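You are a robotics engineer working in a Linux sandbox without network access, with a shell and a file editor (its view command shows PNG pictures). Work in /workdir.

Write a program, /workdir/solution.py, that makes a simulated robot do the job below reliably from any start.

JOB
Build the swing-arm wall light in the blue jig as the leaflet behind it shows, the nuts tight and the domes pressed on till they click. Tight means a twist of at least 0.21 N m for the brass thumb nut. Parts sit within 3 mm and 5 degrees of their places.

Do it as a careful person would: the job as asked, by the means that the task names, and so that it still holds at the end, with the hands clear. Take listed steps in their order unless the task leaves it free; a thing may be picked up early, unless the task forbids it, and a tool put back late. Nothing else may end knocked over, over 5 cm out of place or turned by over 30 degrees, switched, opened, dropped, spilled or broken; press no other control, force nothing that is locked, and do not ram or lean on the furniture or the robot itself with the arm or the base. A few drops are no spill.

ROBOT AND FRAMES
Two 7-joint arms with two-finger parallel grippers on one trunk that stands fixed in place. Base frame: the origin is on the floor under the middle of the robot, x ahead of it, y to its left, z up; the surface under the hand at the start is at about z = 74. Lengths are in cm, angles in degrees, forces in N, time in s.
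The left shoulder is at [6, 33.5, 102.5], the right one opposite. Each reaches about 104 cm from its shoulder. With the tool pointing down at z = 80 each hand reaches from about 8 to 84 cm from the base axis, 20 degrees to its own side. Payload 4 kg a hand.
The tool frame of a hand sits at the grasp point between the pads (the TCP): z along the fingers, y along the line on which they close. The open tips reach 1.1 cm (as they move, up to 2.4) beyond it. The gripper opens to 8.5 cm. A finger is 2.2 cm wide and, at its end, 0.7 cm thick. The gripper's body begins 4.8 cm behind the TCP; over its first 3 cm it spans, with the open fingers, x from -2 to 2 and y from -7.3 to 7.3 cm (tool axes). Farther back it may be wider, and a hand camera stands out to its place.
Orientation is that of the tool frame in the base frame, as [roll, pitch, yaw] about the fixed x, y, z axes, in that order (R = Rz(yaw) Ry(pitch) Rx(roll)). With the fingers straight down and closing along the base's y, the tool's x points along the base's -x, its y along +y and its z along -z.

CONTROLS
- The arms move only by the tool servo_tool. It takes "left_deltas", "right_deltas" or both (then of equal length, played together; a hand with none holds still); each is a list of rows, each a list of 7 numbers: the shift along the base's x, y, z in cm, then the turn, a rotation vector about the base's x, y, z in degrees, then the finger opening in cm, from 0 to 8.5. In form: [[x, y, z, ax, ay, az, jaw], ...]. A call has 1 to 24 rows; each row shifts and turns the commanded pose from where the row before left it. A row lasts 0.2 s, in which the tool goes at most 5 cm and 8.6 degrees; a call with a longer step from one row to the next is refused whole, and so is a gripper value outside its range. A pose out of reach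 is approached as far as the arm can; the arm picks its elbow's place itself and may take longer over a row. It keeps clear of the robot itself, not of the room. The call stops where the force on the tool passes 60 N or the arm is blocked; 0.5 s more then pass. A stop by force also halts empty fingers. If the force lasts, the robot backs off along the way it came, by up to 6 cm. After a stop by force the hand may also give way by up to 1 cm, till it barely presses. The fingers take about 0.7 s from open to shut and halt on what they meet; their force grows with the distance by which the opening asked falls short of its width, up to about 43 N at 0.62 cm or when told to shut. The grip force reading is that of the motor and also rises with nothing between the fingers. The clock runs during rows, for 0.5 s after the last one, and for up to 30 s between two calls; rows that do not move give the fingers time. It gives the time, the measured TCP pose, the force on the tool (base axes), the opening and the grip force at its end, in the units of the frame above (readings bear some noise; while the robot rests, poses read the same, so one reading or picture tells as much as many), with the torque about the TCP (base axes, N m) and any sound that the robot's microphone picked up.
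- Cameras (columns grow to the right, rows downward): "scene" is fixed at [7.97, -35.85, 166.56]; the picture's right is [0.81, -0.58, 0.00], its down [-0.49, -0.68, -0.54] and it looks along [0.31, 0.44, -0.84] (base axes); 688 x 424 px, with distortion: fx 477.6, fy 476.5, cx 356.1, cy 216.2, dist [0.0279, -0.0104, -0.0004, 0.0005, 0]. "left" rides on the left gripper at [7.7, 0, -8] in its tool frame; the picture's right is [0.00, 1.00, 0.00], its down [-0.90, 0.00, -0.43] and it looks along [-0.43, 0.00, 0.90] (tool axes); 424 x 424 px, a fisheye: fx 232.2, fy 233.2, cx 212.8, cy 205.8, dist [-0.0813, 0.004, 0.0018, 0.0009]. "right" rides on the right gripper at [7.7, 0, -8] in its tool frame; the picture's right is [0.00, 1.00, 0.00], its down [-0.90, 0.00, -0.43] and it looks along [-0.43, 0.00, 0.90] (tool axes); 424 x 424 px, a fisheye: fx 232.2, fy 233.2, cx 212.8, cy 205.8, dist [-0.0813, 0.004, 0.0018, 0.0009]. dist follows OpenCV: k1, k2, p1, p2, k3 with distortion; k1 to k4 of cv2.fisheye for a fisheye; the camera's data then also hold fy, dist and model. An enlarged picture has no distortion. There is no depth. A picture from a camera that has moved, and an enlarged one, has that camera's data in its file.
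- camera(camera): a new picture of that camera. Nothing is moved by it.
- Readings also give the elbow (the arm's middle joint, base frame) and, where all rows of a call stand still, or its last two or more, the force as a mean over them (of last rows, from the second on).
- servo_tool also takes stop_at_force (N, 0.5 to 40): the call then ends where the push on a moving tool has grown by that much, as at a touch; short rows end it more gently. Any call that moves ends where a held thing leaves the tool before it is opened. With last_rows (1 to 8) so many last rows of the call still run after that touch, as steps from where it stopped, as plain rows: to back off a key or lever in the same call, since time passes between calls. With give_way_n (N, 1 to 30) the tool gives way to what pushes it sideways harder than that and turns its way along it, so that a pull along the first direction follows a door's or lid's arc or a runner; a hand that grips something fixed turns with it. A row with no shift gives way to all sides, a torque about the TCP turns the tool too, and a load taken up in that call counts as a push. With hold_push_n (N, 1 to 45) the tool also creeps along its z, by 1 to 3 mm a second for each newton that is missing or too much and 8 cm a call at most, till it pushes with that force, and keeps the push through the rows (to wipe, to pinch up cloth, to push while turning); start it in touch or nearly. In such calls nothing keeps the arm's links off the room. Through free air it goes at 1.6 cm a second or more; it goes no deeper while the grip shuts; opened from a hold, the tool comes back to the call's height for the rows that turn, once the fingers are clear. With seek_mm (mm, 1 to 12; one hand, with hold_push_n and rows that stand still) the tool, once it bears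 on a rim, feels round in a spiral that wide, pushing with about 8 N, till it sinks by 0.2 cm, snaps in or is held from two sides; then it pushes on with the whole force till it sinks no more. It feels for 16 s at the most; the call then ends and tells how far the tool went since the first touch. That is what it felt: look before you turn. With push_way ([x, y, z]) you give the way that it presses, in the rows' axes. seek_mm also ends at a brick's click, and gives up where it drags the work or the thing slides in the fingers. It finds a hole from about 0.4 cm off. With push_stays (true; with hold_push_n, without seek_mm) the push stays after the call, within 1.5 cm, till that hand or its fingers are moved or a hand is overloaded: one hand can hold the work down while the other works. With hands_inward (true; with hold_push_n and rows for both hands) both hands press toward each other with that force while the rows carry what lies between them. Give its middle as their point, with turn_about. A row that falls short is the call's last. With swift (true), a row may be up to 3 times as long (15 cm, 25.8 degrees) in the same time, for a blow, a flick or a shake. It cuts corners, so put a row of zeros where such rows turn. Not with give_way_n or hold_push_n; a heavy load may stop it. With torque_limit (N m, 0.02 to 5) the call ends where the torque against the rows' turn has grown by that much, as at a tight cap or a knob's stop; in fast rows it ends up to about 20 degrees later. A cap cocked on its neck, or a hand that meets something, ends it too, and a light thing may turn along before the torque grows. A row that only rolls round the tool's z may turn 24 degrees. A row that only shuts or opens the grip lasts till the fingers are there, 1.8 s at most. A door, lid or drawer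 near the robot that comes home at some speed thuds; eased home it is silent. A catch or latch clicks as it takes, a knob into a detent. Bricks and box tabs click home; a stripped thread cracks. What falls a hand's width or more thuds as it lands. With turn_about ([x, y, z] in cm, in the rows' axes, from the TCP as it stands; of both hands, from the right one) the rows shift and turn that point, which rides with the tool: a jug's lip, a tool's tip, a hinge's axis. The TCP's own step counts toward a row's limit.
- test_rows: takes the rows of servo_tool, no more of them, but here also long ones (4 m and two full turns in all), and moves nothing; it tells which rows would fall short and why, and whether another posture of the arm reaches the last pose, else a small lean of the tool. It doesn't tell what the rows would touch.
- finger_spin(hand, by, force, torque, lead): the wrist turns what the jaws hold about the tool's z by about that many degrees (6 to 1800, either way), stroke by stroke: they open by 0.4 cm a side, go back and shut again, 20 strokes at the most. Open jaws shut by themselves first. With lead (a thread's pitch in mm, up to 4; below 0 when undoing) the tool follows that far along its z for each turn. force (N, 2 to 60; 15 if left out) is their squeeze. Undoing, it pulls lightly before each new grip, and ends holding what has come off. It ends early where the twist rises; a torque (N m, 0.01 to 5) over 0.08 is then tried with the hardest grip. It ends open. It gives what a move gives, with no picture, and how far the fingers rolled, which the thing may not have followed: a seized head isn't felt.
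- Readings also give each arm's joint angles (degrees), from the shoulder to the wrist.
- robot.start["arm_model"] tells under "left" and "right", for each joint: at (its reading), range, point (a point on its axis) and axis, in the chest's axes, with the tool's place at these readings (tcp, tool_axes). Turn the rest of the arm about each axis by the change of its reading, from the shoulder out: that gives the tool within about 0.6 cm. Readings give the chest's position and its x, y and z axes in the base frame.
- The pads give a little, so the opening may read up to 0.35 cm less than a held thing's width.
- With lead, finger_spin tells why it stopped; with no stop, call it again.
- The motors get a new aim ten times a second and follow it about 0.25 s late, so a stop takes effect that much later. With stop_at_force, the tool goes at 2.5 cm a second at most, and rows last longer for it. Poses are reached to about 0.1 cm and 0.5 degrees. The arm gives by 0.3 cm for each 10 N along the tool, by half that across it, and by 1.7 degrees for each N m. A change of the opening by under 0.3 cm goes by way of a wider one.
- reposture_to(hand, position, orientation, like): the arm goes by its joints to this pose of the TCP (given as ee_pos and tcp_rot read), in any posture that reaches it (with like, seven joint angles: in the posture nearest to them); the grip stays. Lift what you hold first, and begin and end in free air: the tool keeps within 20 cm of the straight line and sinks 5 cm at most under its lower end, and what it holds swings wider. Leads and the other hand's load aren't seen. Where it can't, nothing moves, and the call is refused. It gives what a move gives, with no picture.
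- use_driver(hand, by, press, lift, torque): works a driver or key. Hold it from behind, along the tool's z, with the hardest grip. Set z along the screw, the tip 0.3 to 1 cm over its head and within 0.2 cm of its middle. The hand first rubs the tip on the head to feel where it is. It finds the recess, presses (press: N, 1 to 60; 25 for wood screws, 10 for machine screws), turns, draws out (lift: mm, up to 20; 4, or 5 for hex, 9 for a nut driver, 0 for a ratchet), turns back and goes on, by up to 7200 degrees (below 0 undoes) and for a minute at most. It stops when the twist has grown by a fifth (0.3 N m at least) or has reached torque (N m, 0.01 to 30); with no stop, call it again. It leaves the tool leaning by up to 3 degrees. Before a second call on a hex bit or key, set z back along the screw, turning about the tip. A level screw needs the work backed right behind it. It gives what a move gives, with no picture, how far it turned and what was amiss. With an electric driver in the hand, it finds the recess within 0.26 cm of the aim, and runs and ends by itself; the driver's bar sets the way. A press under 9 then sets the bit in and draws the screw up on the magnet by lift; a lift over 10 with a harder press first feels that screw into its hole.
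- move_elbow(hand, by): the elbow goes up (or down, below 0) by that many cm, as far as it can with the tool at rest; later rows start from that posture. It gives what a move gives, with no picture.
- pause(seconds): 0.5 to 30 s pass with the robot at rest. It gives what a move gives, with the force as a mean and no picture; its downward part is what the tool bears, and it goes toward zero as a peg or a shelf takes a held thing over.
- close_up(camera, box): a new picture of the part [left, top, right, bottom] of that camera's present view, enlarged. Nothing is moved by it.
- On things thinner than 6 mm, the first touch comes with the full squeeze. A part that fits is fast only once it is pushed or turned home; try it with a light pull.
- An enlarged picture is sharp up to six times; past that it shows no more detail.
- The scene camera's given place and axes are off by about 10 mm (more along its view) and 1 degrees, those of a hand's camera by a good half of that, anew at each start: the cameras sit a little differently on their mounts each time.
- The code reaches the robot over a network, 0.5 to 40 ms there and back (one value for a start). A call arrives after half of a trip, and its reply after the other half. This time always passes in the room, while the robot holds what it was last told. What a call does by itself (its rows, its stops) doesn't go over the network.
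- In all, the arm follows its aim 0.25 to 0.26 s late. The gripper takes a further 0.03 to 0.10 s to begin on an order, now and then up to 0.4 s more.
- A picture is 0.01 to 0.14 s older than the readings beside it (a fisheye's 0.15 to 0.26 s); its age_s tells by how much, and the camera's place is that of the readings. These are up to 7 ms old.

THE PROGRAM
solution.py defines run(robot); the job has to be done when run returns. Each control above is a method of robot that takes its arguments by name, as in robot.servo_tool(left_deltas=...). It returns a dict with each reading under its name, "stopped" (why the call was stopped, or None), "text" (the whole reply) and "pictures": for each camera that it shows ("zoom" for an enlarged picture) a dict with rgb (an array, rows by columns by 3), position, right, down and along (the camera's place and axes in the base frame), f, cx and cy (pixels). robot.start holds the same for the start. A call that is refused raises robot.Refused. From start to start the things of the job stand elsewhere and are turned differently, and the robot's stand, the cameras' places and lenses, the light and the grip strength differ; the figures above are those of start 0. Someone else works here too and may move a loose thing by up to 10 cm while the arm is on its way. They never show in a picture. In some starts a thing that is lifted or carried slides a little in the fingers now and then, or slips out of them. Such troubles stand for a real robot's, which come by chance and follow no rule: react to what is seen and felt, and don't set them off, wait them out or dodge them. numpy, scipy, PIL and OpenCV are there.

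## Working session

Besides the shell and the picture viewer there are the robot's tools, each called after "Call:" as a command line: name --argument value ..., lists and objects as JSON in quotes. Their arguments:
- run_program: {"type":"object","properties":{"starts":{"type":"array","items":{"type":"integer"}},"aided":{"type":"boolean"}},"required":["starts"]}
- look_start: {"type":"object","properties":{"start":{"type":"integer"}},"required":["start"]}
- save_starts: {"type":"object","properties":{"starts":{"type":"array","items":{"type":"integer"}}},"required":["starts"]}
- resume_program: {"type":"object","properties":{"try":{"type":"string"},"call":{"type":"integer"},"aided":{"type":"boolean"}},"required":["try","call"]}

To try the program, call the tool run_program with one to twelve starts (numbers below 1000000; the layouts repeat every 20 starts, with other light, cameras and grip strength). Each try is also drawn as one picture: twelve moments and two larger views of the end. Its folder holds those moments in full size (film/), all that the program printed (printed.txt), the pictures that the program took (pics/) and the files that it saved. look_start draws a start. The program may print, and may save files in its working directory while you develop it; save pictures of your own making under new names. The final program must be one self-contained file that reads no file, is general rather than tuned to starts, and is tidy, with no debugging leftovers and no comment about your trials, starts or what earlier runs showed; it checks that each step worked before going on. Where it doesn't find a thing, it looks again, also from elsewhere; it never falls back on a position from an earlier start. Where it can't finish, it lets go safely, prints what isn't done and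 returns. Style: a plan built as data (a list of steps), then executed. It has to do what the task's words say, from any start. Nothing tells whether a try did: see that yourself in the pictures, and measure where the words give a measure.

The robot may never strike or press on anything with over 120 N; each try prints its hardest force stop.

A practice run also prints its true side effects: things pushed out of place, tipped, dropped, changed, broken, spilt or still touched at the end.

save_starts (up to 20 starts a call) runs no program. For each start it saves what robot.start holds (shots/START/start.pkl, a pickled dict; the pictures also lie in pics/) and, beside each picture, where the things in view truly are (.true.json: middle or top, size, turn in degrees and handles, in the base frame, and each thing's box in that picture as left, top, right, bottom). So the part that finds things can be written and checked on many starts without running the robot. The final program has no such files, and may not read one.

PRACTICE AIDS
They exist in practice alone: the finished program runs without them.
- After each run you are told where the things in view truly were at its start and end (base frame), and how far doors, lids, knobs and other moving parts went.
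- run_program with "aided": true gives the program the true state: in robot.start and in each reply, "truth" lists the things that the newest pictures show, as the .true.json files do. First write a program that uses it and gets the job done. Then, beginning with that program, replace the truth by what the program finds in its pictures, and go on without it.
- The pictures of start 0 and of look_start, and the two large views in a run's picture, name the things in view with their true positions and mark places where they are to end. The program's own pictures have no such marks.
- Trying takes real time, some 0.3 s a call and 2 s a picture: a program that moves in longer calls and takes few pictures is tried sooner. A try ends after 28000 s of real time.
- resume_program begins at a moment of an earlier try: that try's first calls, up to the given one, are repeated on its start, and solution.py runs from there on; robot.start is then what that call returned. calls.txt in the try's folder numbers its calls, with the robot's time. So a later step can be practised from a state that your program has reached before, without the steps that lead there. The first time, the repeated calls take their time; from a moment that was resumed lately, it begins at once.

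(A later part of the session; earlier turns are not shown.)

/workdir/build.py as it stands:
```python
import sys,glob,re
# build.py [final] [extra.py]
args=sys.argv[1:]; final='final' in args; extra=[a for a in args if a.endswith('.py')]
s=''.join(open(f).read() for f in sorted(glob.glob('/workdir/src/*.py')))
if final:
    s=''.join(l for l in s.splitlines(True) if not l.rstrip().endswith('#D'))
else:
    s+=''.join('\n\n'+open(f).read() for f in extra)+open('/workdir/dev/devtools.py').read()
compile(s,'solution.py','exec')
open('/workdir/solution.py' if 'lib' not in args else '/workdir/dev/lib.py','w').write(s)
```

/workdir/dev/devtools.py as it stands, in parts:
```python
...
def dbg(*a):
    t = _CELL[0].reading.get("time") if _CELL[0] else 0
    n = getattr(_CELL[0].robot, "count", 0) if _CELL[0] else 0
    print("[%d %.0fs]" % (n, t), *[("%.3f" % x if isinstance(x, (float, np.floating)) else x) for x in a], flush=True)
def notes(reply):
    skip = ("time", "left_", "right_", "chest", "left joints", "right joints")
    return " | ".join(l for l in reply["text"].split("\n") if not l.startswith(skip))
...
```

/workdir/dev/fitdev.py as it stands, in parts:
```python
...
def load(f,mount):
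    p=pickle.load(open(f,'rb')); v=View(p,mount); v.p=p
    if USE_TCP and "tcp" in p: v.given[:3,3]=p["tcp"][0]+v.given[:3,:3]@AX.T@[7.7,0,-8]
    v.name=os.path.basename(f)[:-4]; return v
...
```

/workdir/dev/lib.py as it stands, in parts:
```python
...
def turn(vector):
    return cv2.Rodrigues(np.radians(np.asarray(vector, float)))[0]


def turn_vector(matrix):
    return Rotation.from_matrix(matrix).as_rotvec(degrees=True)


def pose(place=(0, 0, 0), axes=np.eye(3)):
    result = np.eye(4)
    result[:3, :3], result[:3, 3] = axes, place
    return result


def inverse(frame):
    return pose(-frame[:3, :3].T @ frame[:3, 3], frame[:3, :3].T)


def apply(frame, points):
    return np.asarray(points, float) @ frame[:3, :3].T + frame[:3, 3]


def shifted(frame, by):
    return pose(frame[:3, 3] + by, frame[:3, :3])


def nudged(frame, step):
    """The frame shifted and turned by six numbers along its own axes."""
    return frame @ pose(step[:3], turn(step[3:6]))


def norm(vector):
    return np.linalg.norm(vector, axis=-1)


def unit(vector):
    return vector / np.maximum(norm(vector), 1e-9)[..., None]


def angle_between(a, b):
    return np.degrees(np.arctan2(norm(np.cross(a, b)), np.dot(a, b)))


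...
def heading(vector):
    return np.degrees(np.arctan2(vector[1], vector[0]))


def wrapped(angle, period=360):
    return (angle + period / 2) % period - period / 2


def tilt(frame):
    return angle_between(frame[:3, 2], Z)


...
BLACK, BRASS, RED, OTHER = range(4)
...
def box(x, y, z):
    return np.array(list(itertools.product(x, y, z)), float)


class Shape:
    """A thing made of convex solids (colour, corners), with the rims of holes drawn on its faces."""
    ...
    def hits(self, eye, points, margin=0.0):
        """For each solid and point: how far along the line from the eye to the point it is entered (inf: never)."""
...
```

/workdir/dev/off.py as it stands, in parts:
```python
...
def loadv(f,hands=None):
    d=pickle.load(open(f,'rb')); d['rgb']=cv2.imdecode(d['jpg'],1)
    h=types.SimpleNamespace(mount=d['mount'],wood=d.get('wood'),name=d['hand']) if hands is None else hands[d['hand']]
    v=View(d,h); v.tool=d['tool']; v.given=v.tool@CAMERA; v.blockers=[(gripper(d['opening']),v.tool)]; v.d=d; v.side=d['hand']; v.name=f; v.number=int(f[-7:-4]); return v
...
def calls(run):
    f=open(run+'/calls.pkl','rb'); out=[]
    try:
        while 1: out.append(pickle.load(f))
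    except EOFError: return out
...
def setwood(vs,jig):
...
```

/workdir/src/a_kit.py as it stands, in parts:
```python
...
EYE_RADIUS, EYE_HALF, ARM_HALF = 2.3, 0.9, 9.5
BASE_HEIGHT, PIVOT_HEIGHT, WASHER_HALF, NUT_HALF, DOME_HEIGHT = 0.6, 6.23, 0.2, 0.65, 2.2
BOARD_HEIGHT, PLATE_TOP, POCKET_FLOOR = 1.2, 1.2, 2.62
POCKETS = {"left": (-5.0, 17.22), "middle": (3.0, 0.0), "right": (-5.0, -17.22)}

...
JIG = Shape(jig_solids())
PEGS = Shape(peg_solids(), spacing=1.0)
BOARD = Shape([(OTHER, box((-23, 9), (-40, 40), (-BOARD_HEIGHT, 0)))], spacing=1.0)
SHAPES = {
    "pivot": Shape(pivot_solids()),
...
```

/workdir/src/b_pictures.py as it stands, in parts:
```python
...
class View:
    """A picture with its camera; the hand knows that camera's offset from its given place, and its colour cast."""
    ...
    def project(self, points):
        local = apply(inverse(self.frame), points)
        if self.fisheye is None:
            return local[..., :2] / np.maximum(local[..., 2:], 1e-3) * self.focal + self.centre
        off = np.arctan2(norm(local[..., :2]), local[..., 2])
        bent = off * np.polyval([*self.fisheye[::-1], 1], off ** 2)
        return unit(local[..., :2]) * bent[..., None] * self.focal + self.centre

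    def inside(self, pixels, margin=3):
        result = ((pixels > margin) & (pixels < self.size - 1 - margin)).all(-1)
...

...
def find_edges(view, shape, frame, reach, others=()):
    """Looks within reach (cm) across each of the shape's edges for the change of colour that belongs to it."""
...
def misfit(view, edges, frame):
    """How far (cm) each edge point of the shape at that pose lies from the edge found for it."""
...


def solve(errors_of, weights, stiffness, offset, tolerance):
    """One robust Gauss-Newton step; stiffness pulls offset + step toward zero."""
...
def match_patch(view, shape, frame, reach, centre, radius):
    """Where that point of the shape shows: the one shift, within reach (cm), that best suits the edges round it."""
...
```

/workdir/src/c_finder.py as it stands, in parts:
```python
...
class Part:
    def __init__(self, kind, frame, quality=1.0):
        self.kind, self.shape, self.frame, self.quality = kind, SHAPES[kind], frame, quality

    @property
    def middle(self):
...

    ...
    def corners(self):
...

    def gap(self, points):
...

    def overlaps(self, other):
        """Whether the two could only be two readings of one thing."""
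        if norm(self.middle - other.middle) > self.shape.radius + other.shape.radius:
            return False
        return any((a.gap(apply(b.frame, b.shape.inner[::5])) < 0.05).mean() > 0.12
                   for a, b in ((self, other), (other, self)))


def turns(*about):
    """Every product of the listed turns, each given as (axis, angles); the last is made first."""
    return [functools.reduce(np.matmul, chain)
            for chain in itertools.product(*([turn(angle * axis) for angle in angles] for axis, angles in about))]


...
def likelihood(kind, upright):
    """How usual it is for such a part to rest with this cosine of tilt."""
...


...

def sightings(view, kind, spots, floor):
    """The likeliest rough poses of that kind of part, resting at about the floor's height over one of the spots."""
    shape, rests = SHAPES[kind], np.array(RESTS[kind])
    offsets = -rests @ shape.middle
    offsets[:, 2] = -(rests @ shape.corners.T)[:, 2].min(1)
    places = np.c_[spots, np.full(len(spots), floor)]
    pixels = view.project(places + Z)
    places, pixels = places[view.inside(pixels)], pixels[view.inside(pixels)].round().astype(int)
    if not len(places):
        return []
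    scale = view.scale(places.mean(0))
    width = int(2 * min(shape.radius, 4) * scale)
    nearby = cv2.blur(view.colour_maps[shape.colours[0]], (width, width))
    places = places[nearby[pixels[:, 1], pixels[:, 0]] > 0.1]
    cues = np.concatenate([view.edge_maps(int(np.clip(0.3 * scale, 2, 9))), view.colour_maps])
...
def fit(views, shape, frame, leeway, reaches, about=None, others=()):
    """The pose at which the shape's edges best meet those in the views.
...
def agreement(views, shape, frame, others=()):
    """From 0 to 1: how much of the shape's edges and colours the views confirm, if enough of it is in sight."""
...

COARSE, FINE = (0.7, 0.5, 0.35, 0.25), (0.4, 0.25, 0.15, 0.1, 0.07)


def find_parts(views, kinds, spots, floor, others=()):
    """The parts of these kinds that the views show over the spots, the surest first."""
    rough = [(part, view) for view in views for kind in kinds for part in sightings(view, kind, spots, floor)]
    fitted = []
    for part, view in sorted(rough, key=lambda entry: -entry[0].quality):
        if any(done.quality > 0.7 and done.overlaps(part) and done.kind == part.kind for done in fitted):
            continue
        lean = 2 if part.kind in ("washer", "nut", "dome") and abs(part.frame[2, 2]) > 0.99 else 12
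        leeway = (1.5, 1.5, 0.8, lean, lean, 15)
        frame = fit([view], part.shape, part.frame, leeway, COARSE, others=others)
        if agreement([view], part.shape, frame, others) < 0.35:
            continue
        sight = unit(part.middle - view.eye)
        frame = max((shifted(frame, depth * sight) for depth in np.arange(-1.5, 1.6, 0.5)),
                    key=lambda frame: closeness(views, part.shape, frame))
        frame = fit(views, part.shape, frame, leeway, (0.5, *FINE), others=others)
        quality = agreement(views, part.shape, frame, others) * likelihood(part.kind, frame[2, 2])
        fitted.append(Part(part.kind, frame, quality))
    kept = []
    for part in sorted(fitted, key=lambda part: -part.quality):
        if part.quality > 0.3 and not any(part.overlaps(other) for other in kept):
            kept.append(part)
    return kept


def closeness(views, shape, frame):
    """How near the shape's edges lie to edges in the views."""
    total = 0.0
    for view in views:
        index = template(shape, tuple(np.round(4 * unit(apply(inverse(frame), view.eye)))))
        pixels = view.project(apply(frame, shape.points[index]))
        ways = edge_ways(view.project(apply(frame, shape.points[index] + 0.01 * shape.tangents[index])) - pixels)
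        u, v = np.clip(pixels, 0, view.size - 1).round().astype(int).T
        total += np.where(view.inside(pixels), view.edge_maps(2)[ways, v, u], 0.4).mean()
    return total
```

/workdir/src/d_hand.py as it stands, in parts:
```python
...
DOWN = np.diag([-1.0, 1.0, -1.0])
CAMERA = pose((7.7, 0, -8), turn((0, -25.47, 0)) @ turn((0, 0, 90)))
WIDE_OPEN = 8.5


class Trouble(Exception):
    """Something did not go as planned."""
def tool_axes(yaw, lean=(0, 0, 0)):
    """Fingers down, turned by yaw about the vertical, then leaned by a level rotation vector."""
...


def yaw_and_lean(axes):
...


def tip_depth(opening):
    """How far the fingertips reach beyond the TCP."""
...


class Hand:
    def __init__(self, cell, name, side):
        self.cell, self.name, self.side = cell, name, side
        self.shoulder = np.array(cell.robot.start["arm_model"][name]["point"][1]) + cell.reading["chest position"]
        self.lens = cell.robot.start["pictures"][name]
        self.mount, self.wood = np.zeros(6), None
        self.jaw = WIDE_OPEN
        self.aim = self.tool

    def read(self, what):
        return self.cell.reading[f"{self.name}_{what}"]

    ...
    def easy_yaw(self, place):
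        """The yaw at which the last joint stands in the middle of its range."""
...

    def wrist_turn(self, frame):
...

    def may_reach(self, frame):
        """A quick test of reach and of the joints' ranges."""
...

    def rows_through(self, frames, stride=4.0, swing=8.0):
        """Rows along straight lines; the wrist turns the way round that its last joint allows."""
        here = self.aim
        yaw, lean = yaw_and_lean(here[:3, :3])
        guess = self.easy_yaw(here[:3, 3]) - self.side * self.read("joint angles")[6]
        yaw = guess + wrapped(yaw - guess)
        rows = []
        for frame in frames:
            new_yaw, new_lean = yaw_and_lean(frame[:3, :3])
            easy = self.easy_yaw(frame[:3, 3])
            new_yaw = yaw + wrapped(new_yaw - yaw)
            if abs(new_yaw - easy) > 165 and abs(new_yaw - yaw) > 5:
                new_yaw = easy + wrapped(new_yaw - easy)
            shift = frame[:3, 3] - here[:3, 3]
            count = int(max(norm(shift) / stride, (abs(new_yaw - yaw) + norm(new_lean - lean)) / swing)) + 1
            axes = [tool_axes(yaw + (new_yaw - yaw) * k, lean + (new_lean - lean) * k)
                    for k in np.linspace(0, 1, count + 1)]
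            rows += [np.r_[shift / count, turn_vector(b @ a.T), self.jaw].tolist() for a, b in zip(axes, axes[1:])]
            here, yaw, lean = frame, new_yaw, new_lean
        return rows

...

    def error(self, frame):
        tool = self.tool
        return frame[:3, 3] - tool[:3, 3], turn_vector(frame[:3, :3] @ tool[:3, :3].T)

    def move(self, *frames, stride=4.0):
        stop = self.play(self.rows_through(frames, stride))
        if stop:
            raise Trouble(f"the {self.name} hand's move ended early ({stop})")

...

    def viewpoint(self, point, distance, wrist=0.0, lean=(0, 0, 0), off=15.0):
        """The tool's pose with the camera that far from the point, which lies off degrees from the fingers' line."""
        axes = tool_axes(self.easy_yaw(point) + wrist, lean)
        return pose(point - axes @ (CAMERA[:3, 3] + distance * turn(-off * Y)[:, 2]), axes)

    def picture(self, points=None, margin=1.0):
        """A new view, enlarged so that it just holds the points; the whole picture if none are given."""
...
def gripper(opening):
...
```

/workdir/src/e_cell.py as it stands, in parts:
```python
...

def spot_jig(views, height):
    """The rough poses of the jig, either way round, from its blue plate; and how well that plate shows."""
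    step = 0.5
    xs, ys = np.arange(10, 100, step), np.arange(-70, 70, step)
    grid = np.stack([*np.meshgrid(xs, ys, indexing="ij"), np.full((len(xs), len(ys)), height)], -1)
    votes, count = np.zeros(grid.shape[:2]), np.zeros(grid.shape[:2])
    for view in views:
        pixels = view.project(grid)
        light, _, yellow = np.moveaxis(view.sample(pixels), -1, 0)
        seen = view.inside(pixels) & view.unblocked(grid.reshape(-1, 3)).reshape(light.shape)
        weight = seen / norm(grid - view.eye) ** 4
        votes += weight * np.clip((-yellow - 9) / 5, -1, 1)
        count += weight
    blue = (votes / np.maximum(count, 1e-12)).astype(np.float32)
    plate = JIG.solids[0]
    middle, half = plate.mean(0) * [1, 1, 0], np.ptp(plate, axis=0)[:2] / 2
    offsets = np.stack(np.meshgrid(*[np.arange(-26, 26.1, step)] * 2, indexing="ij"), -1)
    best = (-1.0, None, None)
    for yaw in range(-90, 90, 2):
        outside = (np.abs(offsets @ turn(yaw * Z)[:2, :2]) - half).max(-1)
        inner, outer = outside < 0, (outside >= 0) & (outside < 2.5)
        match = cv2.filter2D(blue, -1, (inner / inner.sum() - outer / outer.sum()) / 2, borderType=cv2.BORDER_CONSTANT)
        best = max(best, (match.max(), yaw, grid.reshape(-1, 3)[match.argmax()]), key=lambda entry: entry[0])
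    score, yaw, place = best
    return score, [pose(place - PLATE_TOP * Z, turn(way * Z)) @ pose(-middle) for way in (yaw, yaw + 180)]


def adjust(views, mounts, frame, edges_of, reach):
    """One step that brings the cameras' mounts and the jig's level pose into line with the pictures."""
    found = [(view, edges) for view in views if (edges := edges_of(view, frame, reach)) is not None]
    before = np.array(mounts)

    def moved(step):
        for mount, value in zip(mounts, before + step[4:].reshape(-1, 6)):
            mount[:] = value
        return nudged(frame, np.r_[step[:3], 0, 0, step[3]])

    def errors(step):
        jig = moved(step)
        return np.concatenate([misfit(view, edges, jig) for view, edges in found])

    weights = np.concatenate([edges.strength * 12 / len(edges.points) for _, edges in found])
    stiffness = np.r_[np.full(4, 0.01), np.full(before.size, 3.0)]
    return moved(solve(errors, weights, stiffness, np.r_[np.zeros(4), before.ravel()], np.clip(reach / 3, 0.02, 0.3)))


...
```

```bash
cd /workdir; python3 - <<'E'
s=open('src/c_finder.py').read()
a=s.index("    def overlaps"); b=s.index("def turns")
s=s[:a]+'''    def claims(self, other, views):
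        """Whether the other could only be a second reading of this thing."""
        if norm(self.middle - other.middle) > self.shape.radius + other.shape.radius + 3:
            return False
        inner = apply(inverse(self.frame) @ other.frame, other.shape.inner[::5])
        if (self.shape.gap(inner) < 0.05).mean() > 0.12:
            return True
        alike = np.isin(self.shape.colours, other.shape.colours)
        shares = [np.isfinite(self.shape.hits(apply(inverse(self.frame), view.eye), inner)[alike]).any(0).mean()
                  for view in views if view.inside(view.project(other.middle))]
        return other.quality < 0.7 and max(shares, default=0) > 0.35


'''+s[b:]
s=s.replace('''        self.kind, self.shape, self.frame, self.quality = kind, SHAPES[kind], frame, quality
''','''        if kind not in ("pivot", "dome") and frame[2, 2] < 0:
            frame = frame @ pose(axes=turn(180 * X))
        self.kind, self.shape, self.frame, self.quality = kind, SHAPES[kind], frame, quality
''')
s=s.replace('''def sightings(view, kind, spots, floor):
    """The likeliest rough poses of that kind of part, resting at about the floor's height over one of the spots."""''','''def sightings(view, kind, places):
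    """The likeliest rough poses of that kind of part, resting on one of the places."""''')
s=s.replace("    places = np.c_[spots, np.full(len(spots), floor)]\n","")
a=s.index("COARSE, FINE"); b=s.index("def closeness")
s=s[:a]+'''COARSE, FINE = (0.7, 0.5, 0.35, 0.25), (0.4, 0.25, 0.15, 0.1, 0.07)


def find_parts(views, kinds, places, known=()):
    """The parts of these kinds, other than the known ones, that rest on the places; the surest first."""
    others = [(part.shape, part.frame) for part in known]
    rough = [(part, view) for view in views for kind in kinds for part in sightings(view, kind, places)]
    fitted = []
    for part, view in sorted(rough, key=lambda entry: -entry[0].quality):
        if any(done.quality > 0.75 and done.claims(part, [view]) for done in [*known, *fitted]):
            continue
        lean = 2 if part.kind in ROUND and abs(part.frame[2, 2]) > 0.99 else 12
        leeway = (1.5, 1.5, 0.8, lean, lean, 15)
        frame = fit([view], part.shape, part.frame, leeway, COARSE, others=others)
        if agreement([view], part.shape, frame, others) < 0.35:
            continue
        sight = unit(part.middle - view.eye)
        frame = max((shifted(frame, depth * sight) for depth in np.arange(-1.5, 1.6, 0.5)),
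                    key=lambda frame: closeness(views, part.shape, frame))
        frame = fit(views, part.shape, frame, leeway, (0.5, *FINE), others=others)
        quality = agreement(views, part.shape, frame, others) * likelihood(part.kind, frame[2, 2])
        fitted.append(Part(part.kind, frame, quality))
    kept = []
    for part in sorted(fitted, key=lambda part: -part.quality):
        if part.quality > 0.4 and not any(other.claims(part, views) for other in [*known, *kept]):
            kept.append(part)
    return kept


'''+s[b:]
open('src/c_finder.py','w').write(s)
s=open('src/a_kit.py').read()
s=s.replace('''POCKETS = {''','''LOWER_LAYER, UPPER_LAYER = 4.12, 6.32
ROUND = ("washer", "nut", "dome")
FORKS = {"left": (0.8, 17.22), "right": (1.0, -17.22)}
POCKETS = {''')
s=s.replace('''SHAPES = {''','''TABLE = Shape([(OTHER, box((-45, 45), (-80, 80), (-6, -BOARD_HEIGHT))),
               (OTHER, np.vstack([box((15, 30), (-45, 45), [-BOARD_HEIGHT]), box((22, 30), (-45, 45), [35])]))],
              spacing=20)
SHAPES = {''')
open('src/a_kit.py','w').write(s)

s=open('src/d_hand.py').read()
a=s.index("    def rows_through"); b=s.index("    def error")
s=s[:a]+'''    def rows_through(self, frames, stride=4.8, swing=8.4):
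        """Rows along straight lines; the wrist turns the way round that its last joint allows."""
        here = self.aim
        yaw, lean = yaw_and_lean(here[:3, :3])
        guess = self.easy_yaw(here[:3, 3]) - self.side * self.read("joint angles")[6]
        yaw = guess + wrapped(yaw - guess)
        rows = []
        for frame in frames:
            new_yaw, new_lean = yaw_and_lean(frame[:3, :3])
            easy = self.easy_yaw(frame[:3, 3])
            new_yaw = yaw + wrapped(new_yaw - yaw)
            if abs(new_yaw - easy) > 165 and abs(new_yaw - yaw) > 5:
                new_yaw = easy + wrapped(new_yaw - easy)
            shift, spin, bend = frame[:3, 3] - here[:3, 3], new_yaw - yaw, norm(new_lean - lean)
            count = int(np.ceil(max(norm(shift) / stride, (abs(spin) + bend) / swing) - 1e-6))
            axes = [tool_axes(yaw + spin * k, lean + (new_lean - lean) * k) for k in np.linspace(0, 1, count + 1)]
            rows += [np.r_[shift / count, turn_vector(b @ a.T), self.jaw].tolist() for a, b in zip(axes, axes[1:])]
            here, yaw, lean = frame, new_yaw, new_lean
        return rows

    def play(self, rows, **options):
        """Runs the rows; says why they were stopped, if they were."""
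        for first in range(0, len(rows), 24):
            batch = rows[first:first + 24]
            reply = self.cell.call("servo_tool", **{f"{self.name}_deltas": batch}, **options)
            for row in batch:
                self.aim = pose(self.aim[:3, 3] + row[:3], turn(row[3:6]) @ self.aim[:3, :3])
            shift, swing = self.error(self.aim)
            if reply["stopped"] or norm(shift) > 1.5 or norm(swing) > 4:
                self.aim = self.tool
                dbg("   short:", self.name, shift, swing, self.read("joint angles"), notes(reply)[:150])  #D
                return reply["stopped"] or "fell short"
        return None

'''+s[b:]
a=s.index("    def move(");b=s.index("    def viewpoint")
s=s[:a]+'''    def move(self, *frames, stride=4.8):
        stop = self.play(self.rows_through(frames, stride))
        if stop:
            raise Trouble(f"the {self.name} hand's move ended early ({stop})")

    def travel(self, goal):
        """Up till the hand and its load clear all parts, across, and down to the goal."""
        def raised(frame):
            points = gripper(self.jaw).corners if self.load is None else np.vstack(
                [gripper(self.read("opening")).corners, apply(self.hold, self.load.shape.corners)])
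            return shifted(frame, max(self.cell.jig[2, 3] + CLEAR_HEIGHT - apply(frame, points)[:, 2].min(), 0) * Z)

        shift, swing = self.error(goal)
        near = norm(shift[:2]) < 1.5 and norm(swing) < 8
        self.move(*([] if near else [raised(self.aim), raised(goal)]), goal, stride=4.8 if self.load is None else 3.5)

    def settle(self, frame, within=0.07):
        """Goes to a pose close by, and takes out what is left of the error there."""
        self.move(frame, stride=1.5)
        for _ in range(3):
            shift, swing = self.error(frame)
            if norm(shift[:2]) < within and norm(swing) < 0.5:
                break
            self.move(pose(self.aim[:3, 3] + 0.7 * shift, turn(0.7 * swing) @ self.aim[:3, :3]))
        dbg("   settled", _, *self.error(frame))  #D

    def feel(self, way, distance, force, stride=0.3):
        """Goes that far, the last bit slowly, or till it meets something; tells how far it got."""
        start = self.tool[:3, 3]
        slow = min(distance, 0.9)
        count = int(np.ceil((distance - slow) / stride))
        steps = [(distance - slow) / max(count, 1)] * count + [slow / 6] * 6
        stop = self.play([[*(step * way), 0, 0, 0, self.jaw] for step in steps], stop_at_force=force)
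        if stop and "force" not in stop:
            raise Trouble(f"the {self.name} hand's move ended early ({stop})")
        return (self.tool[:3, 3] - start) @ way

    def set_jaw(self, opening):
        self.jaw = float(np.clip(opening, 0, WIDE_OPEN))
        self.play([[0, 0, 0, 0, 0, 0, self.jaw]])

'''+s[b:]
s=s.replace('''        self.aim = self.tool

    def read''','''        self.aim = self.tool
        self.load, self.hold = None, None

    def read''')
s=s.replace("WIDE_OPEN = 8.5\n","WIDE_OPEN, CLEAR_HEIGHT = 8.5, 10.8\n")
open('src/d_hand.py','w').write(s)

s=open('src/e_cell.py').read()
a=s.index("def adjust")
s=s[:a]+'''def adjust(views, mounts, frame, edges_of, tolerance):
    """One step that brings the cameras' mounts and the jig's level pose into line with the pictures."""
    found = [(view, edges) for view in views if (edges := edges_of(view, frame)) is not None]
    before = np.array(mounts)

    def moved(step):
        for mount, value in zip(mounts, before + step[4:].reshape(-1, 6)):
            mount[:] = value
        return nudged(frame, np.r_[step[:3], 0, 0, step[3]])

    def errors(step):
        jig = moved(step)
        return np.concatenate([misfit(view, edges, jig) for view, edges in found])

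    weights = np.concatenate([edges.strength * 12 / len(edges.points) for _, edges in found])
    stiffness = np.r_[np.full(4, 0.01), np.tile([4, 4, 1, 4, 4, 4], len(mounts))]
    return moved(solve(errors, weights, stiffness, np.r_[np.zeros(4), before.ravel()], tolerance))


def grid(xs, ys, step):
    return np.array(list(itertools.product(np.arange(*xs, step), np.arange(*ys, step), [0.0])))


TABLE_HEIGHT = 74.0
# the wrist's turn and the tool's lean; the camera's distance, the angle off the fingers and the radius shown
CALIBRATION_LOOKS = [(-130, 0, 30, 8, 11), (-70, 28, 21, 22, 7), (-10, 0, 19, -5, 7),
                     (60, -28, 21, 22, 7), (125, 0, 24, 25, 9)]
SURVEY_SPOTS = [(0, 13), (-15, 12), (-17, 38), (1, 41)]


class Cell:
    """The robot, and what it knows of the things before it."""

    def __init__(self, robot):
        self.robot, self.reading = robot, dict(robot.start)
        self.hands = [Hand(self, "left", 1), Hand(self, "right", -1)]
        self.jig, self.loose, self.placed = None, [], {}

    def call(self, control, **arguments):
        reply = getattr(self.robot, control)(**arguments)
        if "time" in reply:
            self.reading = reply
        return reply

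    def find_jig(self):
        views = []
        for hand in self.hands:
            views.append(View(hand.lens, hand))
            views[-1].blockers = [(gripper(hand.read("opening")), hand.tool)]
        for x in (50, 38, 62, None):
            score, self.jig = spot_jig(views, TABLE_HEIGHT + BOARD_HEIGHT + PLATE_TOP)
            if score > 0.6:
                return
            if x is None:
                raise Trouble("the blue jig is not to be seen")
            for hand in self.hands:
                hand.move(hand.viewpoint(np.array([x, 22.0 * hand.side, TABLE_HEIGHT]), 40, -90 * hand.side))
                views.append(hand.picture())

    def calibrate(self):
        """Each hand looks at its end of the jig from all round; that gives its camera's mount and the jig's pose."""
        views, patch = [], {hand: np.r_[POCKETS[hand.name], 3.0] + 2.0 * X for hand in self.hands}
        for hand in self.hands:
            point = apply(self.jig, patch[hand])
            across = unit((point - hand.shoulder) * [1, 1, 0]) * hand.side
            for wrist, lean, distance, off, radius in CALIBRATION_LOOKS:
                frames = [hand.viewpoint(point, distance, wrist * hand.side, lean * share * across, off)
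                          for share in (1.0, 0.7, 0.4, 0.0)]
                hand.move(next(filter(hand.may_reach, frames), frames[-1]))
                views.append(hand.picture([point], radius))
            self.park(hand)
        mounts = [hand.mount for hand in self.hands]
        for reach, tolerance in ((3, 1.0), (2, 0.5), (1, 0.2), (1, 0.1)):
            self.jig = adjust(views, mounts, self.jig,
                              lambda view, jig: match_patch(view, JIG, jig, reach, patch[view.hand], 5.5), tolerance)
        for reach in (0.2, 0.15, 0.15, 0.1, 0.1, 0.1, 0.07, 0.07, 0.07):
            self.jig = adjust(views, mounts, self.jig, lambda view, jig: find_edges(view, JIG, jig, reach), reach / 2.5)
        for hand in self.hands:
            hand.wood = self.wood_colour([view for view in views if view.hand is hand])
        scores = [agreement([view], JIG, self.jig) for view in views]
        dbg("jig", self.jig[:3, 3], heading(self.jig[:3, 0]), *mounts, np.array(scores))  #D
        if np.mean(scores) < 0.3:
            raise Trouble("the pictures of the jig do not agree")

    def wood_colour(self, views):
        points = grid((-22, 9), (-39, 40), 1.0)
        points = apply(self.jig, points[JIG.gap(points) > 1.5])
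        pixels = [view.project(points) for view in views]
        pixels = [seen[view.inside(seen)].round().astype(int) for view, seen in zip(views, pixels)]
        return np.median(np.vstack([view.rgb[seen[:, 1], seen[:, 0]] for view, seen in zip(views, pixels)]), axis=0)

    def park(self, hand):
        place = hand.shoulder + [30, 14 * hand.side, 0]
        rest = pose(place, tool_axes(hand.easy_yaw(place) - 70 * hand.side))
        if norm(hand.error(rest)[0]) > 2:
            hand.move(shifted(hand.aim, max(self.jig[2, 3] + 16 - hand.aim[2, 3], 0) * Z), rest)

    def make_room_for(self, hand):
        self.park(next(other for other in self.hands if other is not hand))

    def survey(self):
        """Looks over the whole work place, and finds the parts that are not built in yet."""
        views = []
        for hand in sorted(self.hands, key=lambda hand: hand.aim[2, 3]):
            self.make_room_for(hand)
            hand.jaw = WIDE_OPEN
            for x, y in SURVEY_SPOTS:
                point = apply(self.jig, (x, y * hand.side, 0))
                hand.travel(hand.viewpoint(point, 35, -90 * hand.side, off=8))
                views.append(hand.picture([point], 17))
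            hand.wood = self.wood_colour(views[-len(SURVEY_SPOTS):])
        found = find_parts(views, SHAPES, self.ground(grid((-30, 14), (-56, 56), 0.5)), self.placed.values())
        self.loose = []
        for kind in SHAPES:
            wanted = sum(step.kind == kind and step not in self.placed for step in PLAN)
            self.loose += [part for part in found if part.kind == kind][:wanted]
        dbg("survey", *("%s %.2f %s %.0f;" % (p.kind, p.quality, p.middle.round(1), tilt(p.frame)) for p in self.loose))  #D

    def ground(self, spots):
        """The places on the table, the board or the jig's plate at these spots of the jig's frame."""
        height = np.where(JIG.gap(spots + 0.5 * Z) < 0, PLATE_TOP, np.where(BOARD.gap(spots - 0.5 * Z) < 0, 0, -0.9))
        return apply(self.jig, spots + height[:, None] * Z)

    def things(self, *but):
        """The shapes and poses of all that is known to stand here."""
        parts = [part for part in [*self.loose, *self.placed.values()] if not any(part is other for other in but)]
        return [(shape, self.jig) for shape in (JIG, PEGS, BOARD, TABLE)] + [(part.shape, part.frame) for part in parts]

    def around(self, part, *but):
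        """What may hide a bit of this part."""
        return [(shape, frame) for shape, frame in self.things(part, *but) if shape not in (BOARD, TABLE)
                and norm(apply(frame, shape.middle) - part.middle) < shape.radius + part.shape.radius + 6]


def collides(tool, opening, things, margin):
    """Whether the gripper at that pose, or within the margin to its sides, would meet any of the things."""
    shape = gripper(opening)
    sideways = margin * np.array([(1, 1, 0), (1, -1, 0), (-1, 1, 0), (-1, -1, 0)])
    points = apply(tool, (shape.points[:, None] + sideways).reshape(-1, 3))
    for thing, frame in things:
        local = apply(inverse(frame), points)
        local = local[((local > thing.corners.min(0) - 0.1) & (local < thing.corners.max(0) + 0.1)).all(1)]
        if len(local) and (thing.gap(local).min() < 0.05
                           or shape.gap(apply(inverse(tool) @ frame, thing.points[::2])).min() < 0.05):
            return True
    return False
'''
s=s.replace('''"""The rough poses of the jig, either way round, from its blue plate; and how well that plate shows."""''','''"""How well the jig's blue plate shows, and the jig's rough pose."""''')
s=s.replace("return score, [pose(place - PLATE_TOP * Z, turn(way * Z)) @ pose(-middle) for way in (yaw, yaw + 180)]","return score, pose(place - PLATE_TOP * Z, turn(yaw * Z)) @ pose(-middle)")
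s=s.replace("grid = np.stack([*np.meshgrid","cells = np.stack([*np.meshgrid")
a=s.index("def spot_jig");b=s.index("def adjust")
s=s[:a]+s[a:b].replace("(grid","(cells").replace("grid.","cells.").replace("np.meshcells","np.meshgrid")+s[b:]
open('src/e_cell.py','w').write(s)
E
cat > src/f_grips.py <<'E'


# ---------------------------------------------------------------- choosing a part, a hand and a grip

# The fingers close on `width` at `point` of the part, and their tips go `overlap` past it. The tool may be turned
# about the part's axis by the spins, and about the line on which it closes by the pitches.
Grip = namedtuple("Grip", "width point overlap spins pitches")
ANY_SPIN, EYE_SPINS = range(0, 360, 15), (180, 165, 195, 150, 210, 140, 220, 0, 20, -20, 40, -40)
GRIPS = {
    "pivot": Grip(1.0, (0, 0, 4.6), 1.3, ANY_SPIN, (0, 12, -12, 24, -24)),
    "washer": Grip(4.0, (0, 0, 0), 0.45, ANY_SPIN, (0,)),
    "nut": Grip(2.8, (0, 0, 0), 0.35, ANY_SPIN, (0,)),
    "dome": Grip(4.56, (0, 0, 0.6), 0.38, ANY_SPIN, (0,)),
    "arm": Grip(3.6, (1.5, 0, 0), 0.65, (0, 180), (0,)),
    "lamp": Grip(4.6, (0, 0, 0), 0.6, EYE_SPINS, (0, 10, -10)),
    "bracket": Grip(4.6, (0, 0, 0), 0.6, EYE_SPINS, (0, 10, -10)),
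}
Choice = namedtuple("Choice", "cost part hand grip opening")


def seats(cell, step):
    """The poses in which the part of this step may end."""
    def centre(pocket):
        pivot = cell.placed.get(Step("pivot", (pocket,), POCKET_FLOOR))
        place = apply(cell.jig, (*POCKETS[pocket], step.height))
        return place if pivot is None else np.r_[pivot.frame[:2, 3], place[2]]

    ends = [centre(pocket) for pocket in step.pockets]
    if step.kind == "arm":
        yaws = [heading(ends[1] - ends[0])]
    elif step.kind in ("lamp", "bracket"):
        yaws = [heading(apply(cell.jig, (*FORKS[step.pockets[0]], 0)) - ends[0])]
    else:
        yaws = heading(cell.jig[:3, 0]) + np.arange(0, 360, 180 if step.kind == "pivot" else 15)
    return [pose(np.mean(ends, axis=0), turn(yaw * Z)) for yaw in yaws]


def strain(hand, tool):
    """How awkward that pose is for the arm; infinite if it, or the way in to it, is out of reach."""
    if not (hand.may_reach(tool) and hand.may_reach(shifted(tool, 10 * Z))):
        return np.inf
    stretch = norm(tool[:3, 3] - 30.95 * tool[:3, 2] - hand.shoulder)
    return (hand.wrist_turn(tool) / 130) ** 4 + (angle_between(tool[:3, 2], -Z) / 30) ** 2 + (stretch / 66) ** 8


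def grips_on(kind):
    """The tool's poses in the part's frame, each with its cost."""
    grip = GRIPS[kind]
    for spin, pitch in itertools.product(grip.spins, grip.pitches):
        axes = turn(spin * Z) @ DOWN @ turn(pitch * Y)
        beyond = tip_depth(grip.width) - grip.overlap
        cost = abs(pitch) / 30 + (grip.spins.index(spin) / 10 if grip.spins is EYE_SPINS else 0)
        yield pose(grip.point - beyond * axes[:, 2], axes), cost


def free_opening(tool, width, things, margin):
    """The widest useful opening with which the fingers can come down to this pose and close; None if there is none."""
    if not collides(tool, width, things, margin):
        for opening in (width + 2.0, width + 1.4, width + 0.9):
            if not any(collides(tool @ pose(-back * Z), opening, things, margin) for back in (0, 1.5, 4)):
                return opening
    return None


def choose(cell, parts, targets):
    """The best way to bring one of the parts to one of the targets; None if there is none."""
    options = []
    for hand in cell.hands:
        for grip, cost in grips_on(parts[0].kind):
            if parts[0].kind not in ROUND or not options or options[-1].hand is not hand:
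                setting = min(strain(hand, target @ grip) for target in targets)
            for part in parts:
                total = (cost + setting + strain(hand, part.frame @ grip) + 4 * max(0.7 - part.quality, 0)
                         + norm(part.middle - targets[0][:3, 3]) / 6)
                if np.isfinite(total):
                    options.append(Choice(total, part, hand, grip, None))
    best = None
    for option in sorted(options, key=lambda option: option.cost):
        if best is not None and option.cost >= best.cost:
            break
        width, things = GRIPS[option.part.kind].width, cell.things(option.part)
        for margin, extra in ((0.4, 0.0), (0.1, 1.5)):
            opening = free_opening(option.part.frame @ option.grip, width, things, margin)
            if opening and any(np.isfinite(strain(option.hand, target @ option.grip))
                               and not collides(target @ option.grip, width + 0.8, things, 0.05) for target in targets):
                cost = option.cost + extra + (width + 2.0 - opening)
                if best is None or cost < best.cost:
                    best = option._replace(cost=cost, opening=opening)
                break
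    return best
E
cat > src/g_skills.py <<'E'


# ---------------------------------------------------------------- picking and placing


def track(cell, part, views):
    """Measures a loose part's pose anew."""
    lean = 1.0 if part.kind in ROUND + ("arm",) and tilt(part.frame) < 5 else 4.0
    others = cell.around(part)
    part.frame = fit(views, part.shape, part.frame, (0.6, 0.6, 0.25, lean, lean, 6), (0.6, *FINE), others=others)
    part.quality = agreement(views[-1:], part.shape, part.frame, others)
    dbg("   track", part.kind, part.middle, tilt(part.frame), heading(part.frame[:3, 0]), part.quality)  #D
    keep_fit(views[-1], part.kind, part.frame)  #D
    if part.quality < 0.45:
        raise Trouble(f"the {part.kind} is not where it was")


def pick(cell, choice):
    _, part, hand, grip, opening = choice
    width = GRIPS[part.kind].width
    cell.make_room_for(hand)
    hand.jaw = WIDE_OPEN
    hand.travel(part.frame @ grip @ pose(-10 * Z))
    views = [hand.picture(part.corners, 1.5)]
    track(cell, part, views)
    hand.jaw = opening
    back = 5.0 if part.kind == "pivot" else 3.2
    hand.move(part.frame @ grip @ pose(-back * Z), stride=3.0)
    views.append(hand.picture(part.corners, 0.8))
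    track(cell, part, views)
    tool = part.frame @ grip
    hand.settle(tool @ pose(-back * Z), within=0.1)
    distance = hand.error(tool)[0] @ tool[:3, 2]
    if hand.feel(tool[:3, 2], distance, 5, stride=0.45) < distance - 0.35:
        raise Trouble(f"the fingers met something on their way round the {part.kind}")
    hand.set_jaw(0)
    dbg("   gripped", part.kind, hand.read("opening"), hand.read("grasp_force"), *hand.error(tool), hand.read("force"))  #D
    if abs(hand.read("opening") - width + 0.1) > 0.45:
        raise Trouble(f"the fingers did not close on the {part.kind}")
    hand.load, hand.hold = part, inverse(hand.tool) @ part.frame
    hand.hold[1, 3] -= apply(hand.hold, GRIPS[part.kind].point)[1]
    cell.loose.remove(part)
    hand.move(shifted(hand.aim, 2.5 * Z), stride=1.25)


def look_at_load(cell, hand, view):
    """Measures how the part sits in the fingers."""
    part = hand.load
    about = view.tool @ pose(apply(hand.hold, GRIPS[part.kind].point))
    leeway = (0.5, 0.1, 0.4, 3, 2 if part.kind == "dome" else 8, 5)
    part.frame = fit([view], part.shape, view.tool @ hand.hold, leeway, (0.5, *FINE), about)
    part.quality = agreement([view], part.shape, part.frame)
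    change = inverse(about) @ part.frame @ inverse(hand.hold) @ inverse(view.tool) @ about  #D
    dbg("   held", part.kind, "moved", change[:3, 3], turn_vector(change[:3, :3]), part.quality)  #D
    keep_fit(view, part.kind, part.frame)  #D
    if part.quality < 0.4:
        raise Trouble(f"the {part.kind} cannot be made out in the fingers")
    hand.hold = inverse(view.tool) @ part.frame


def look_at_pivots(cell, step, view, load=None):
    for pocket in step.pockets:
        pivot = cell.placed[Step("pivot", (pocket,), POCKET_FLOOR)]
        others = cell.around(pivot) + ([] if load is None else [(load.shape, load.frame)])
        frame = fit([view], pivot.shape, pivot.frame, (0.1, 0.1, 0.02, 0.1, 0.1, 2), (0.2, 0.15, 0.1, 0.07),
                    pose(pivot.frame[:3, 3]), others)
        dbg("   pivot", pocket, frame[:3, 3] - pivot.frame[:3, 3], agreement([view], pivot.shape, frame, others))  #D
        keep_fit(view, "pivot", frame)  #D
        pivot.frame = frame


def best_seat(cell, hand, step):
    """Of the poses in which the held part may end, the one that suits the hand best."""
    def cost(seat):
        tool = seat @ inverse(hand.hold)
        return (strain(hand, tool) + norm(hand.error(tool)[1]) / 150
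                + 5 * collides(tool, hand.read("opening") + 1.0, cell.things(), 0.05))
    seat = min(seats(cell, step), key=cost)
    if not np.isfinite(cost(seat)):
        raise Trouble(f"the {step.kind}'s place is out of reach with this grip")
    return seat


def place(cell, hand, step):
    part = hand.load
    entry = POCKET_FLOOR + (0.6 if step.kind == "pivot" else PIVOT_HEIGHT)
    rise = entry - step.height - part.shape.solids[0][:, 2].min()
    seat = best_seat(cell, hand, step)
    hand.travel(shifted(seat, (rise + 3.5) * Z) @ inverse(hand.hold))
    tops = [apply(cell.jig, (*POCKETS[pocket], entry - 2)) for pocket in step.pockets]
    view = hand.picture(np.vstack([apply(hand.tool @ hand.hold, part.shape.corners), tops]), 1.0)
    look_at_load(cell, hand, view)
    if step.kind != "pivot":
        look_at_pivots(cell, step, view, part)
    seat = best_seat(cell, hand, step)
    above = shifted(seat, (rise + 0.6) * Z) @ inverse(hand.hold)
    hand.settle(above)
    drop = hand.tool[2, 3] - above[2, 3] + rise + 0.6
    left = drop - hand.feel(-Z, drop + 0.25, 6)
    dbg("   lowered", step.kind, "left", left, hand.error(above)[0][:2], hand.read("force"), cell.reading["text"][-100:][:0])  #D
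    return seat, left


def release(cell, hand, step, seat):
    part, hand.load = hand.load, None
    hand.set_jaw(GRIPS[part.kind].width + 1.0)
    part.frame = seat
    cell.placed[step] = part
    back = shifted(hand.aim, -5.5 * hand.aim[:3, 2])
    hand.move(back, stride=2.0)
    view = hand.picture(part.corners, 1.0)
    others = cell.around(part)
    leeway = (0.3, 0.3, 0.02, 0.1, 0.1, 3) if step.kind == "pivot" else (0.1, 0.1, 0.3, 1, 1, 2)
    frame = fit([view], part.shape, seat, leeway, FINE, pose(seat[:3, 3]), others)
    dbg("   placed", step, frame[:3, 3] - seat[:3, 3], turn_vector(frame[:3, :3] @ seat[:3, :3].T), agreement([view], part.shape, frame, others))  #D
    keep_fit(view, part.kind, frame)  #D
    part.frame = frame


def carry_out(cell, step):
    choice = choose(cell, [part for part in cell.loose if part.kind == step.kind], seats(cell, step))
    dbg("STEP", step, choice.hand.name, choice.part.middle, choice.cost, choice.opening, yaw_and_lean(choice.grip[:3, :3]))  #D
    pick(cell, choice)
    seat, left = place(cell, choice.hand, step)
    if step.kind == "nut":
        raise Trouble("stop here")
    release(cell, choice.hand, step, seat)
E
cat > src/h_plan.py <<'E'


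# ---------------------------------------------------------------- the plan

Step = namedtuple("Step", "kind pockets height")
EACH_POCKET = [("right",), ("left",), ("middle",)]
PLAN = [
    *(Step("pivot", pocket, POCKET_FLOOR) for pocket in EACH_POCKET),
    Step("arm", ("left", "middle"), LOWER_LAYER),
    Step("lamp", ("right",), LOWER_LAYER),
    *(Step("washer", pocket, LOWER_LAYER + EYE_HALF + WASHER_HALF) for pocket in EACH_POCKET),
    Step("bracket", ("left",), UPPER_LAYER),
    Step("arm", ("right", "middle"), UPPER_LAYER),
    *(Step("nut", pocket, UPPER_LAYER + EYE_HALF + NUT_HALF) for pocket in EACH_POCKET),
    *(Step("dome", pocket, UPPER_LAYER + EYE_HALF) for pocket in EACH_POCKET),
]


def run(robot):
    cell = Cell(robot)
    cell.find_jig()
    cell.calibrate()
    cell.survey()
    try:
        for step in PLAN:
            carry_out(cell, step)
    except Trouble as why:
        print(why)
    save_state(cell)  #D
E
cat >> dev/devtools.py <<'E'
def keep_fit(view, kind, frame):
    if getattr(view.hand, "cell", None) and getattr(view.hand.cell.robot, "live", False):
        pickle.dump((view.number, kind, frame), open("fits.pkl", "ab"))
def state_of(cell):
    P = lambda p: p and (p.kind, p.frame.tolist(), float(p.quality))
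    return dict(jig=cell.jig.tolist(), loose=[P(p) for p in cell.loose], placed=[(tuple(s), P(p)) for s, p in cell.placed.items()],
                hands=[dict(mount=h.mount.tolist(), wood=h.wood.tolist(), jaw=h.jaw, aim=h.aim.tolist(), load=P(h.load), hold=None if h.hold is None else h.hold.tolist(), shoulder=h.shoulder.tolist(), lens={k: v for k, v in h.lens.items() if k != "rgb"}) for h in cell.hands])
def save_state(cell):
    if getattr(cell.robot, "live", False):
        pickle.dump((cell.robot.count, state_of(cell)), open("states.pkl", "ab"))
E
python3 - <<'E'
s=open('/workdir/src/g_skills.py').read()
s=s.replace('''def carry_out(cell, step):
''','''def carry_out(cell, step):
    save_state(cell)  #D
''').replace(', cell.reading["text"][-100:][:0])',')')
open('/workdir/src/g_skills.py','w').write(s)
E
cat > dev/g1.py <<'E'
exec(open('/workdir/dev/off.py').read())
for run_ in sys.argv[1:]:
    vs=[loadv(f) for f in sorted(glob.glob(run_+'/v/*.pkl'))[10:16]]
    jig=vs[0].d['jig']; setwood(vs,jig)
    cell=Cell(types.SimpleNamespace(start=calls(run_)[0])); cell.jig=jig
    t=_time.time(); found=find_parts(vs,SHAPES,cell.ground(grid((-30, 14), (-56, 56), 0.5))); print(run_,_time.time()-t)
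    for kind in SHAPES: cell.loose += [p for p in found if p.kind == kind][:sum(s.kind==kind for s in PLAN)]
    print('extra',[(p.kind,round(p.quality,2)) for p in found if p not in cell.loose])
    for step in PLAN:
        t=_time.time(); c=choose(cell,[p for p in cell.loose if p.kind==step.kind],seats(cell,step))
        if c is None: print(step,'NONE'); continue
        tool=c.part.frame@c.grip
        print(step.kind,step.pockets,c.hand.name,c.part.middle,'tilt %.0f cost %.1f open %.1f'%(tilt(c.part.frame),c.cost,c.opening),'wrist %.0f lean %.0f'%(c.hand.wrist_turn(tool),angle_between(tool[:3,2],-Z)),'%.1fs'%(_time.time()-t))
        cell.loose.remove(c.part); c.part.frame=seats(cell,step)[0]; cell.placed[step]=c.part
E
python3 build.py lib;  python3 dev/g1.py runs/008_start0 > /tmp/a &  python3 dev/g1.py runs/007_start4; wait; cat /tmp/a
```

```text
runs/007_start4 14.061048030853271
extra [('nut', np.float64(0.41)), ('nut', np.float64(0.41))]
pivot ('right',) right [33.78  3.35 78.21] tilt 0 cost 3.8 open 3.0 wrist -8 lean 0 0.3s
pivot ('left',) right [21.74 25.62 77.95] tilt 24 cost 5.7 open 3.0 wrist 77 lean 12 0.2s
pivot ('middle',) right [28.83 35.53 78.43] tilt 0 cost 8.8 open 3.0 wrist 9 lean 12 0.2s
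arm ('left', 'middle') left [40.35 26.02 76.24] tilt 0 cost 3.3 open 5.6 wrist 12 lean 0 0.1s
lamp ('right',) right [ 43.53 -39.85  76.31] tilt 10 cost 4.3 open 6.6 wrist 88 lean 10 0.1s
washer ('right',) right [27.01  3.37 76.5 ] tilt 1 cost 4.4 open 6.0 wrist -0 lean 1 0.1s
washer ('left',) left [27.   10.73 76.44] tilt 1 cost 2.7 open 6.0 wrist 2 lean 1 0.0s
Step(kind='washer', pockets=('middle',), height=5.220000000000001) NONE
bracket ('left',) left [39.23 37.93 76.72] tilt 16 cost 4.2 open 6.6 wrist -93 lean 16 0.0s
Step(kind='arm', pockets=('right', 'middle'), height=6.32) NONE
nut ('right',) right [ 26.73 -10.08  76.  ] tilt 0 cost 3.1 open 4.8 wrist -4 lean 0 0.1s
nut ('left',) left [26.73 -4.41 75.92] tilt 0 cost 4.5 open 4.8 wrist 1 lean 0 0.0s
Step(kind='nut', pockets=('middle',), height=7.870000000000001) NONE
dome ('right',) right [ 33.53 -11.59  76.74] tilt 0 cost 2.0 open 6.6 wrist 6 lean 0 0.1s
dome ('left',) left [33.58 -4.45 76.55] tilt 2 cost 4.0 open 6.6 wrist 8 lean 2 0.1s
Step(kind='dome', pockets=('middle',), height=7.220000000000001) NONE
runs/008_start0 13.033183097839355
extra [('nut', np.float64(0.53)), ('nut', np.float64(0.49)), ('nut', np.float64(0.47)), ('nut', np.float64(0.43)), ('nut', np.float64(0.41)), ('pivot', np.float64(0.4))]
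pivot ('right',) left [43.69 13.39 78.37] tilt 0 cost 4.4 open 3.0 wrist -2 lean 0 0.3s
pivot ('left',) left [43.7  20.69 78.34] tilt 0 cost 1.7 open 3.0 wrist 4 lean 0 0.2s
pivot ('middle',) left [43.41 42.3  78.28] tilt 0 cost 6.6 open 3.0 wrist 26 lean 0 0.1s
arm ('left', 'middle') left [50.32 36.01 76.11] tilt 0 cost 3.4 open 5.6 wrist -3 lean 0 0.1s
lamp ('right',) right [ 47.5  -28.51  76.95] tilt 27 cost 7.8 open 6.6 wrist -0 lean 22 0.2s
washer ('right',) right [37.   13.39 76.64] tilt 0 cost 4.8 open 6.0 wrist 3 lean 0 0.1s
washer ('left',) left [37.   27.98 76.6 ] tilt 1 cost 2.6 open 6.0 wrist -6 lean 1 0.1s
Step(kind='washer', pockets=('middle',), height=5.220000000000001) NONE
bracket ('left',) left [57.59 49.45 76.45] tilt 18 cost 6.1 open 6.6 wrist -110 lean 18 0.0s
arm ('right', 'middle') right [ 50.29 -16.99  76.12] tilt 1 cost 4.0 open 5.6 wrist -20 lean 1 0.0s
nut ('right',) right [36.71 -8.98 75.8 ] tilt 1 cost 3.0 open 4.8 wrist 6 lean 1 0.1s
nut ('left',) left [34.91  7.09 75.89] tilt 0 cost 4.5 open 4.8 wrist -3 lean 0 0.1s
nut ('middle',) left [36.71 -1.71 75.89] tilt 0 cost 4.9 open 4.8 wrist 4 lean 0 0.1s
dome ('right',) right [43.49 -8.96 76.33] tilt 0 cost 1.9 open 6.6 wrist -5 lean 0 0.1s
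dome ('left',) left [43.5   5.6  76.47] tilt 1 cost 4.0 open 6.6 wrist -5 lean 1 0.1s
dome ('middle',) left [43.51 -1.7  76.42] tilt 1 cost 4.0 open 6.6 wrist -3 lean 1 0.1s
```

```bash
cd /workdir; cat > dev/x_p3.py <<'E'
def run(robot):
    cell=Cell(robot); L,R=cell.hands; h=L
    print(robot.start['arm_model']['left']['range'])
    h.move(pose((40,33,90),tool_axes(h.easy_yaw(np.array([40,33,90.]))-90)))
    for z in (78,88):
      print('z',z)
      for x in (14,18,22,26,30,34):
        line=''
        for y in (5,12,19,26,33,40,47,54):
            p=np.array([x,y,z],float); f=pose(p,tool_axes(h.easy_yaw(p)-60))
            r=robot.test_rows(left_deltas=h.rows_through([f],20,60))
            ok='every row is in reach' in r['text']
            line+=' %s%s%2d'%('o' if ok else 'X','o' if h.may_reach(f) else 'x',norm(p+30.95*Z-h.shoulder))
            if not ok: last=r['text']
        print(x,line)
    print(last)
E
python3 build.py dev/x_p3.py
```

```text
(no output)
```

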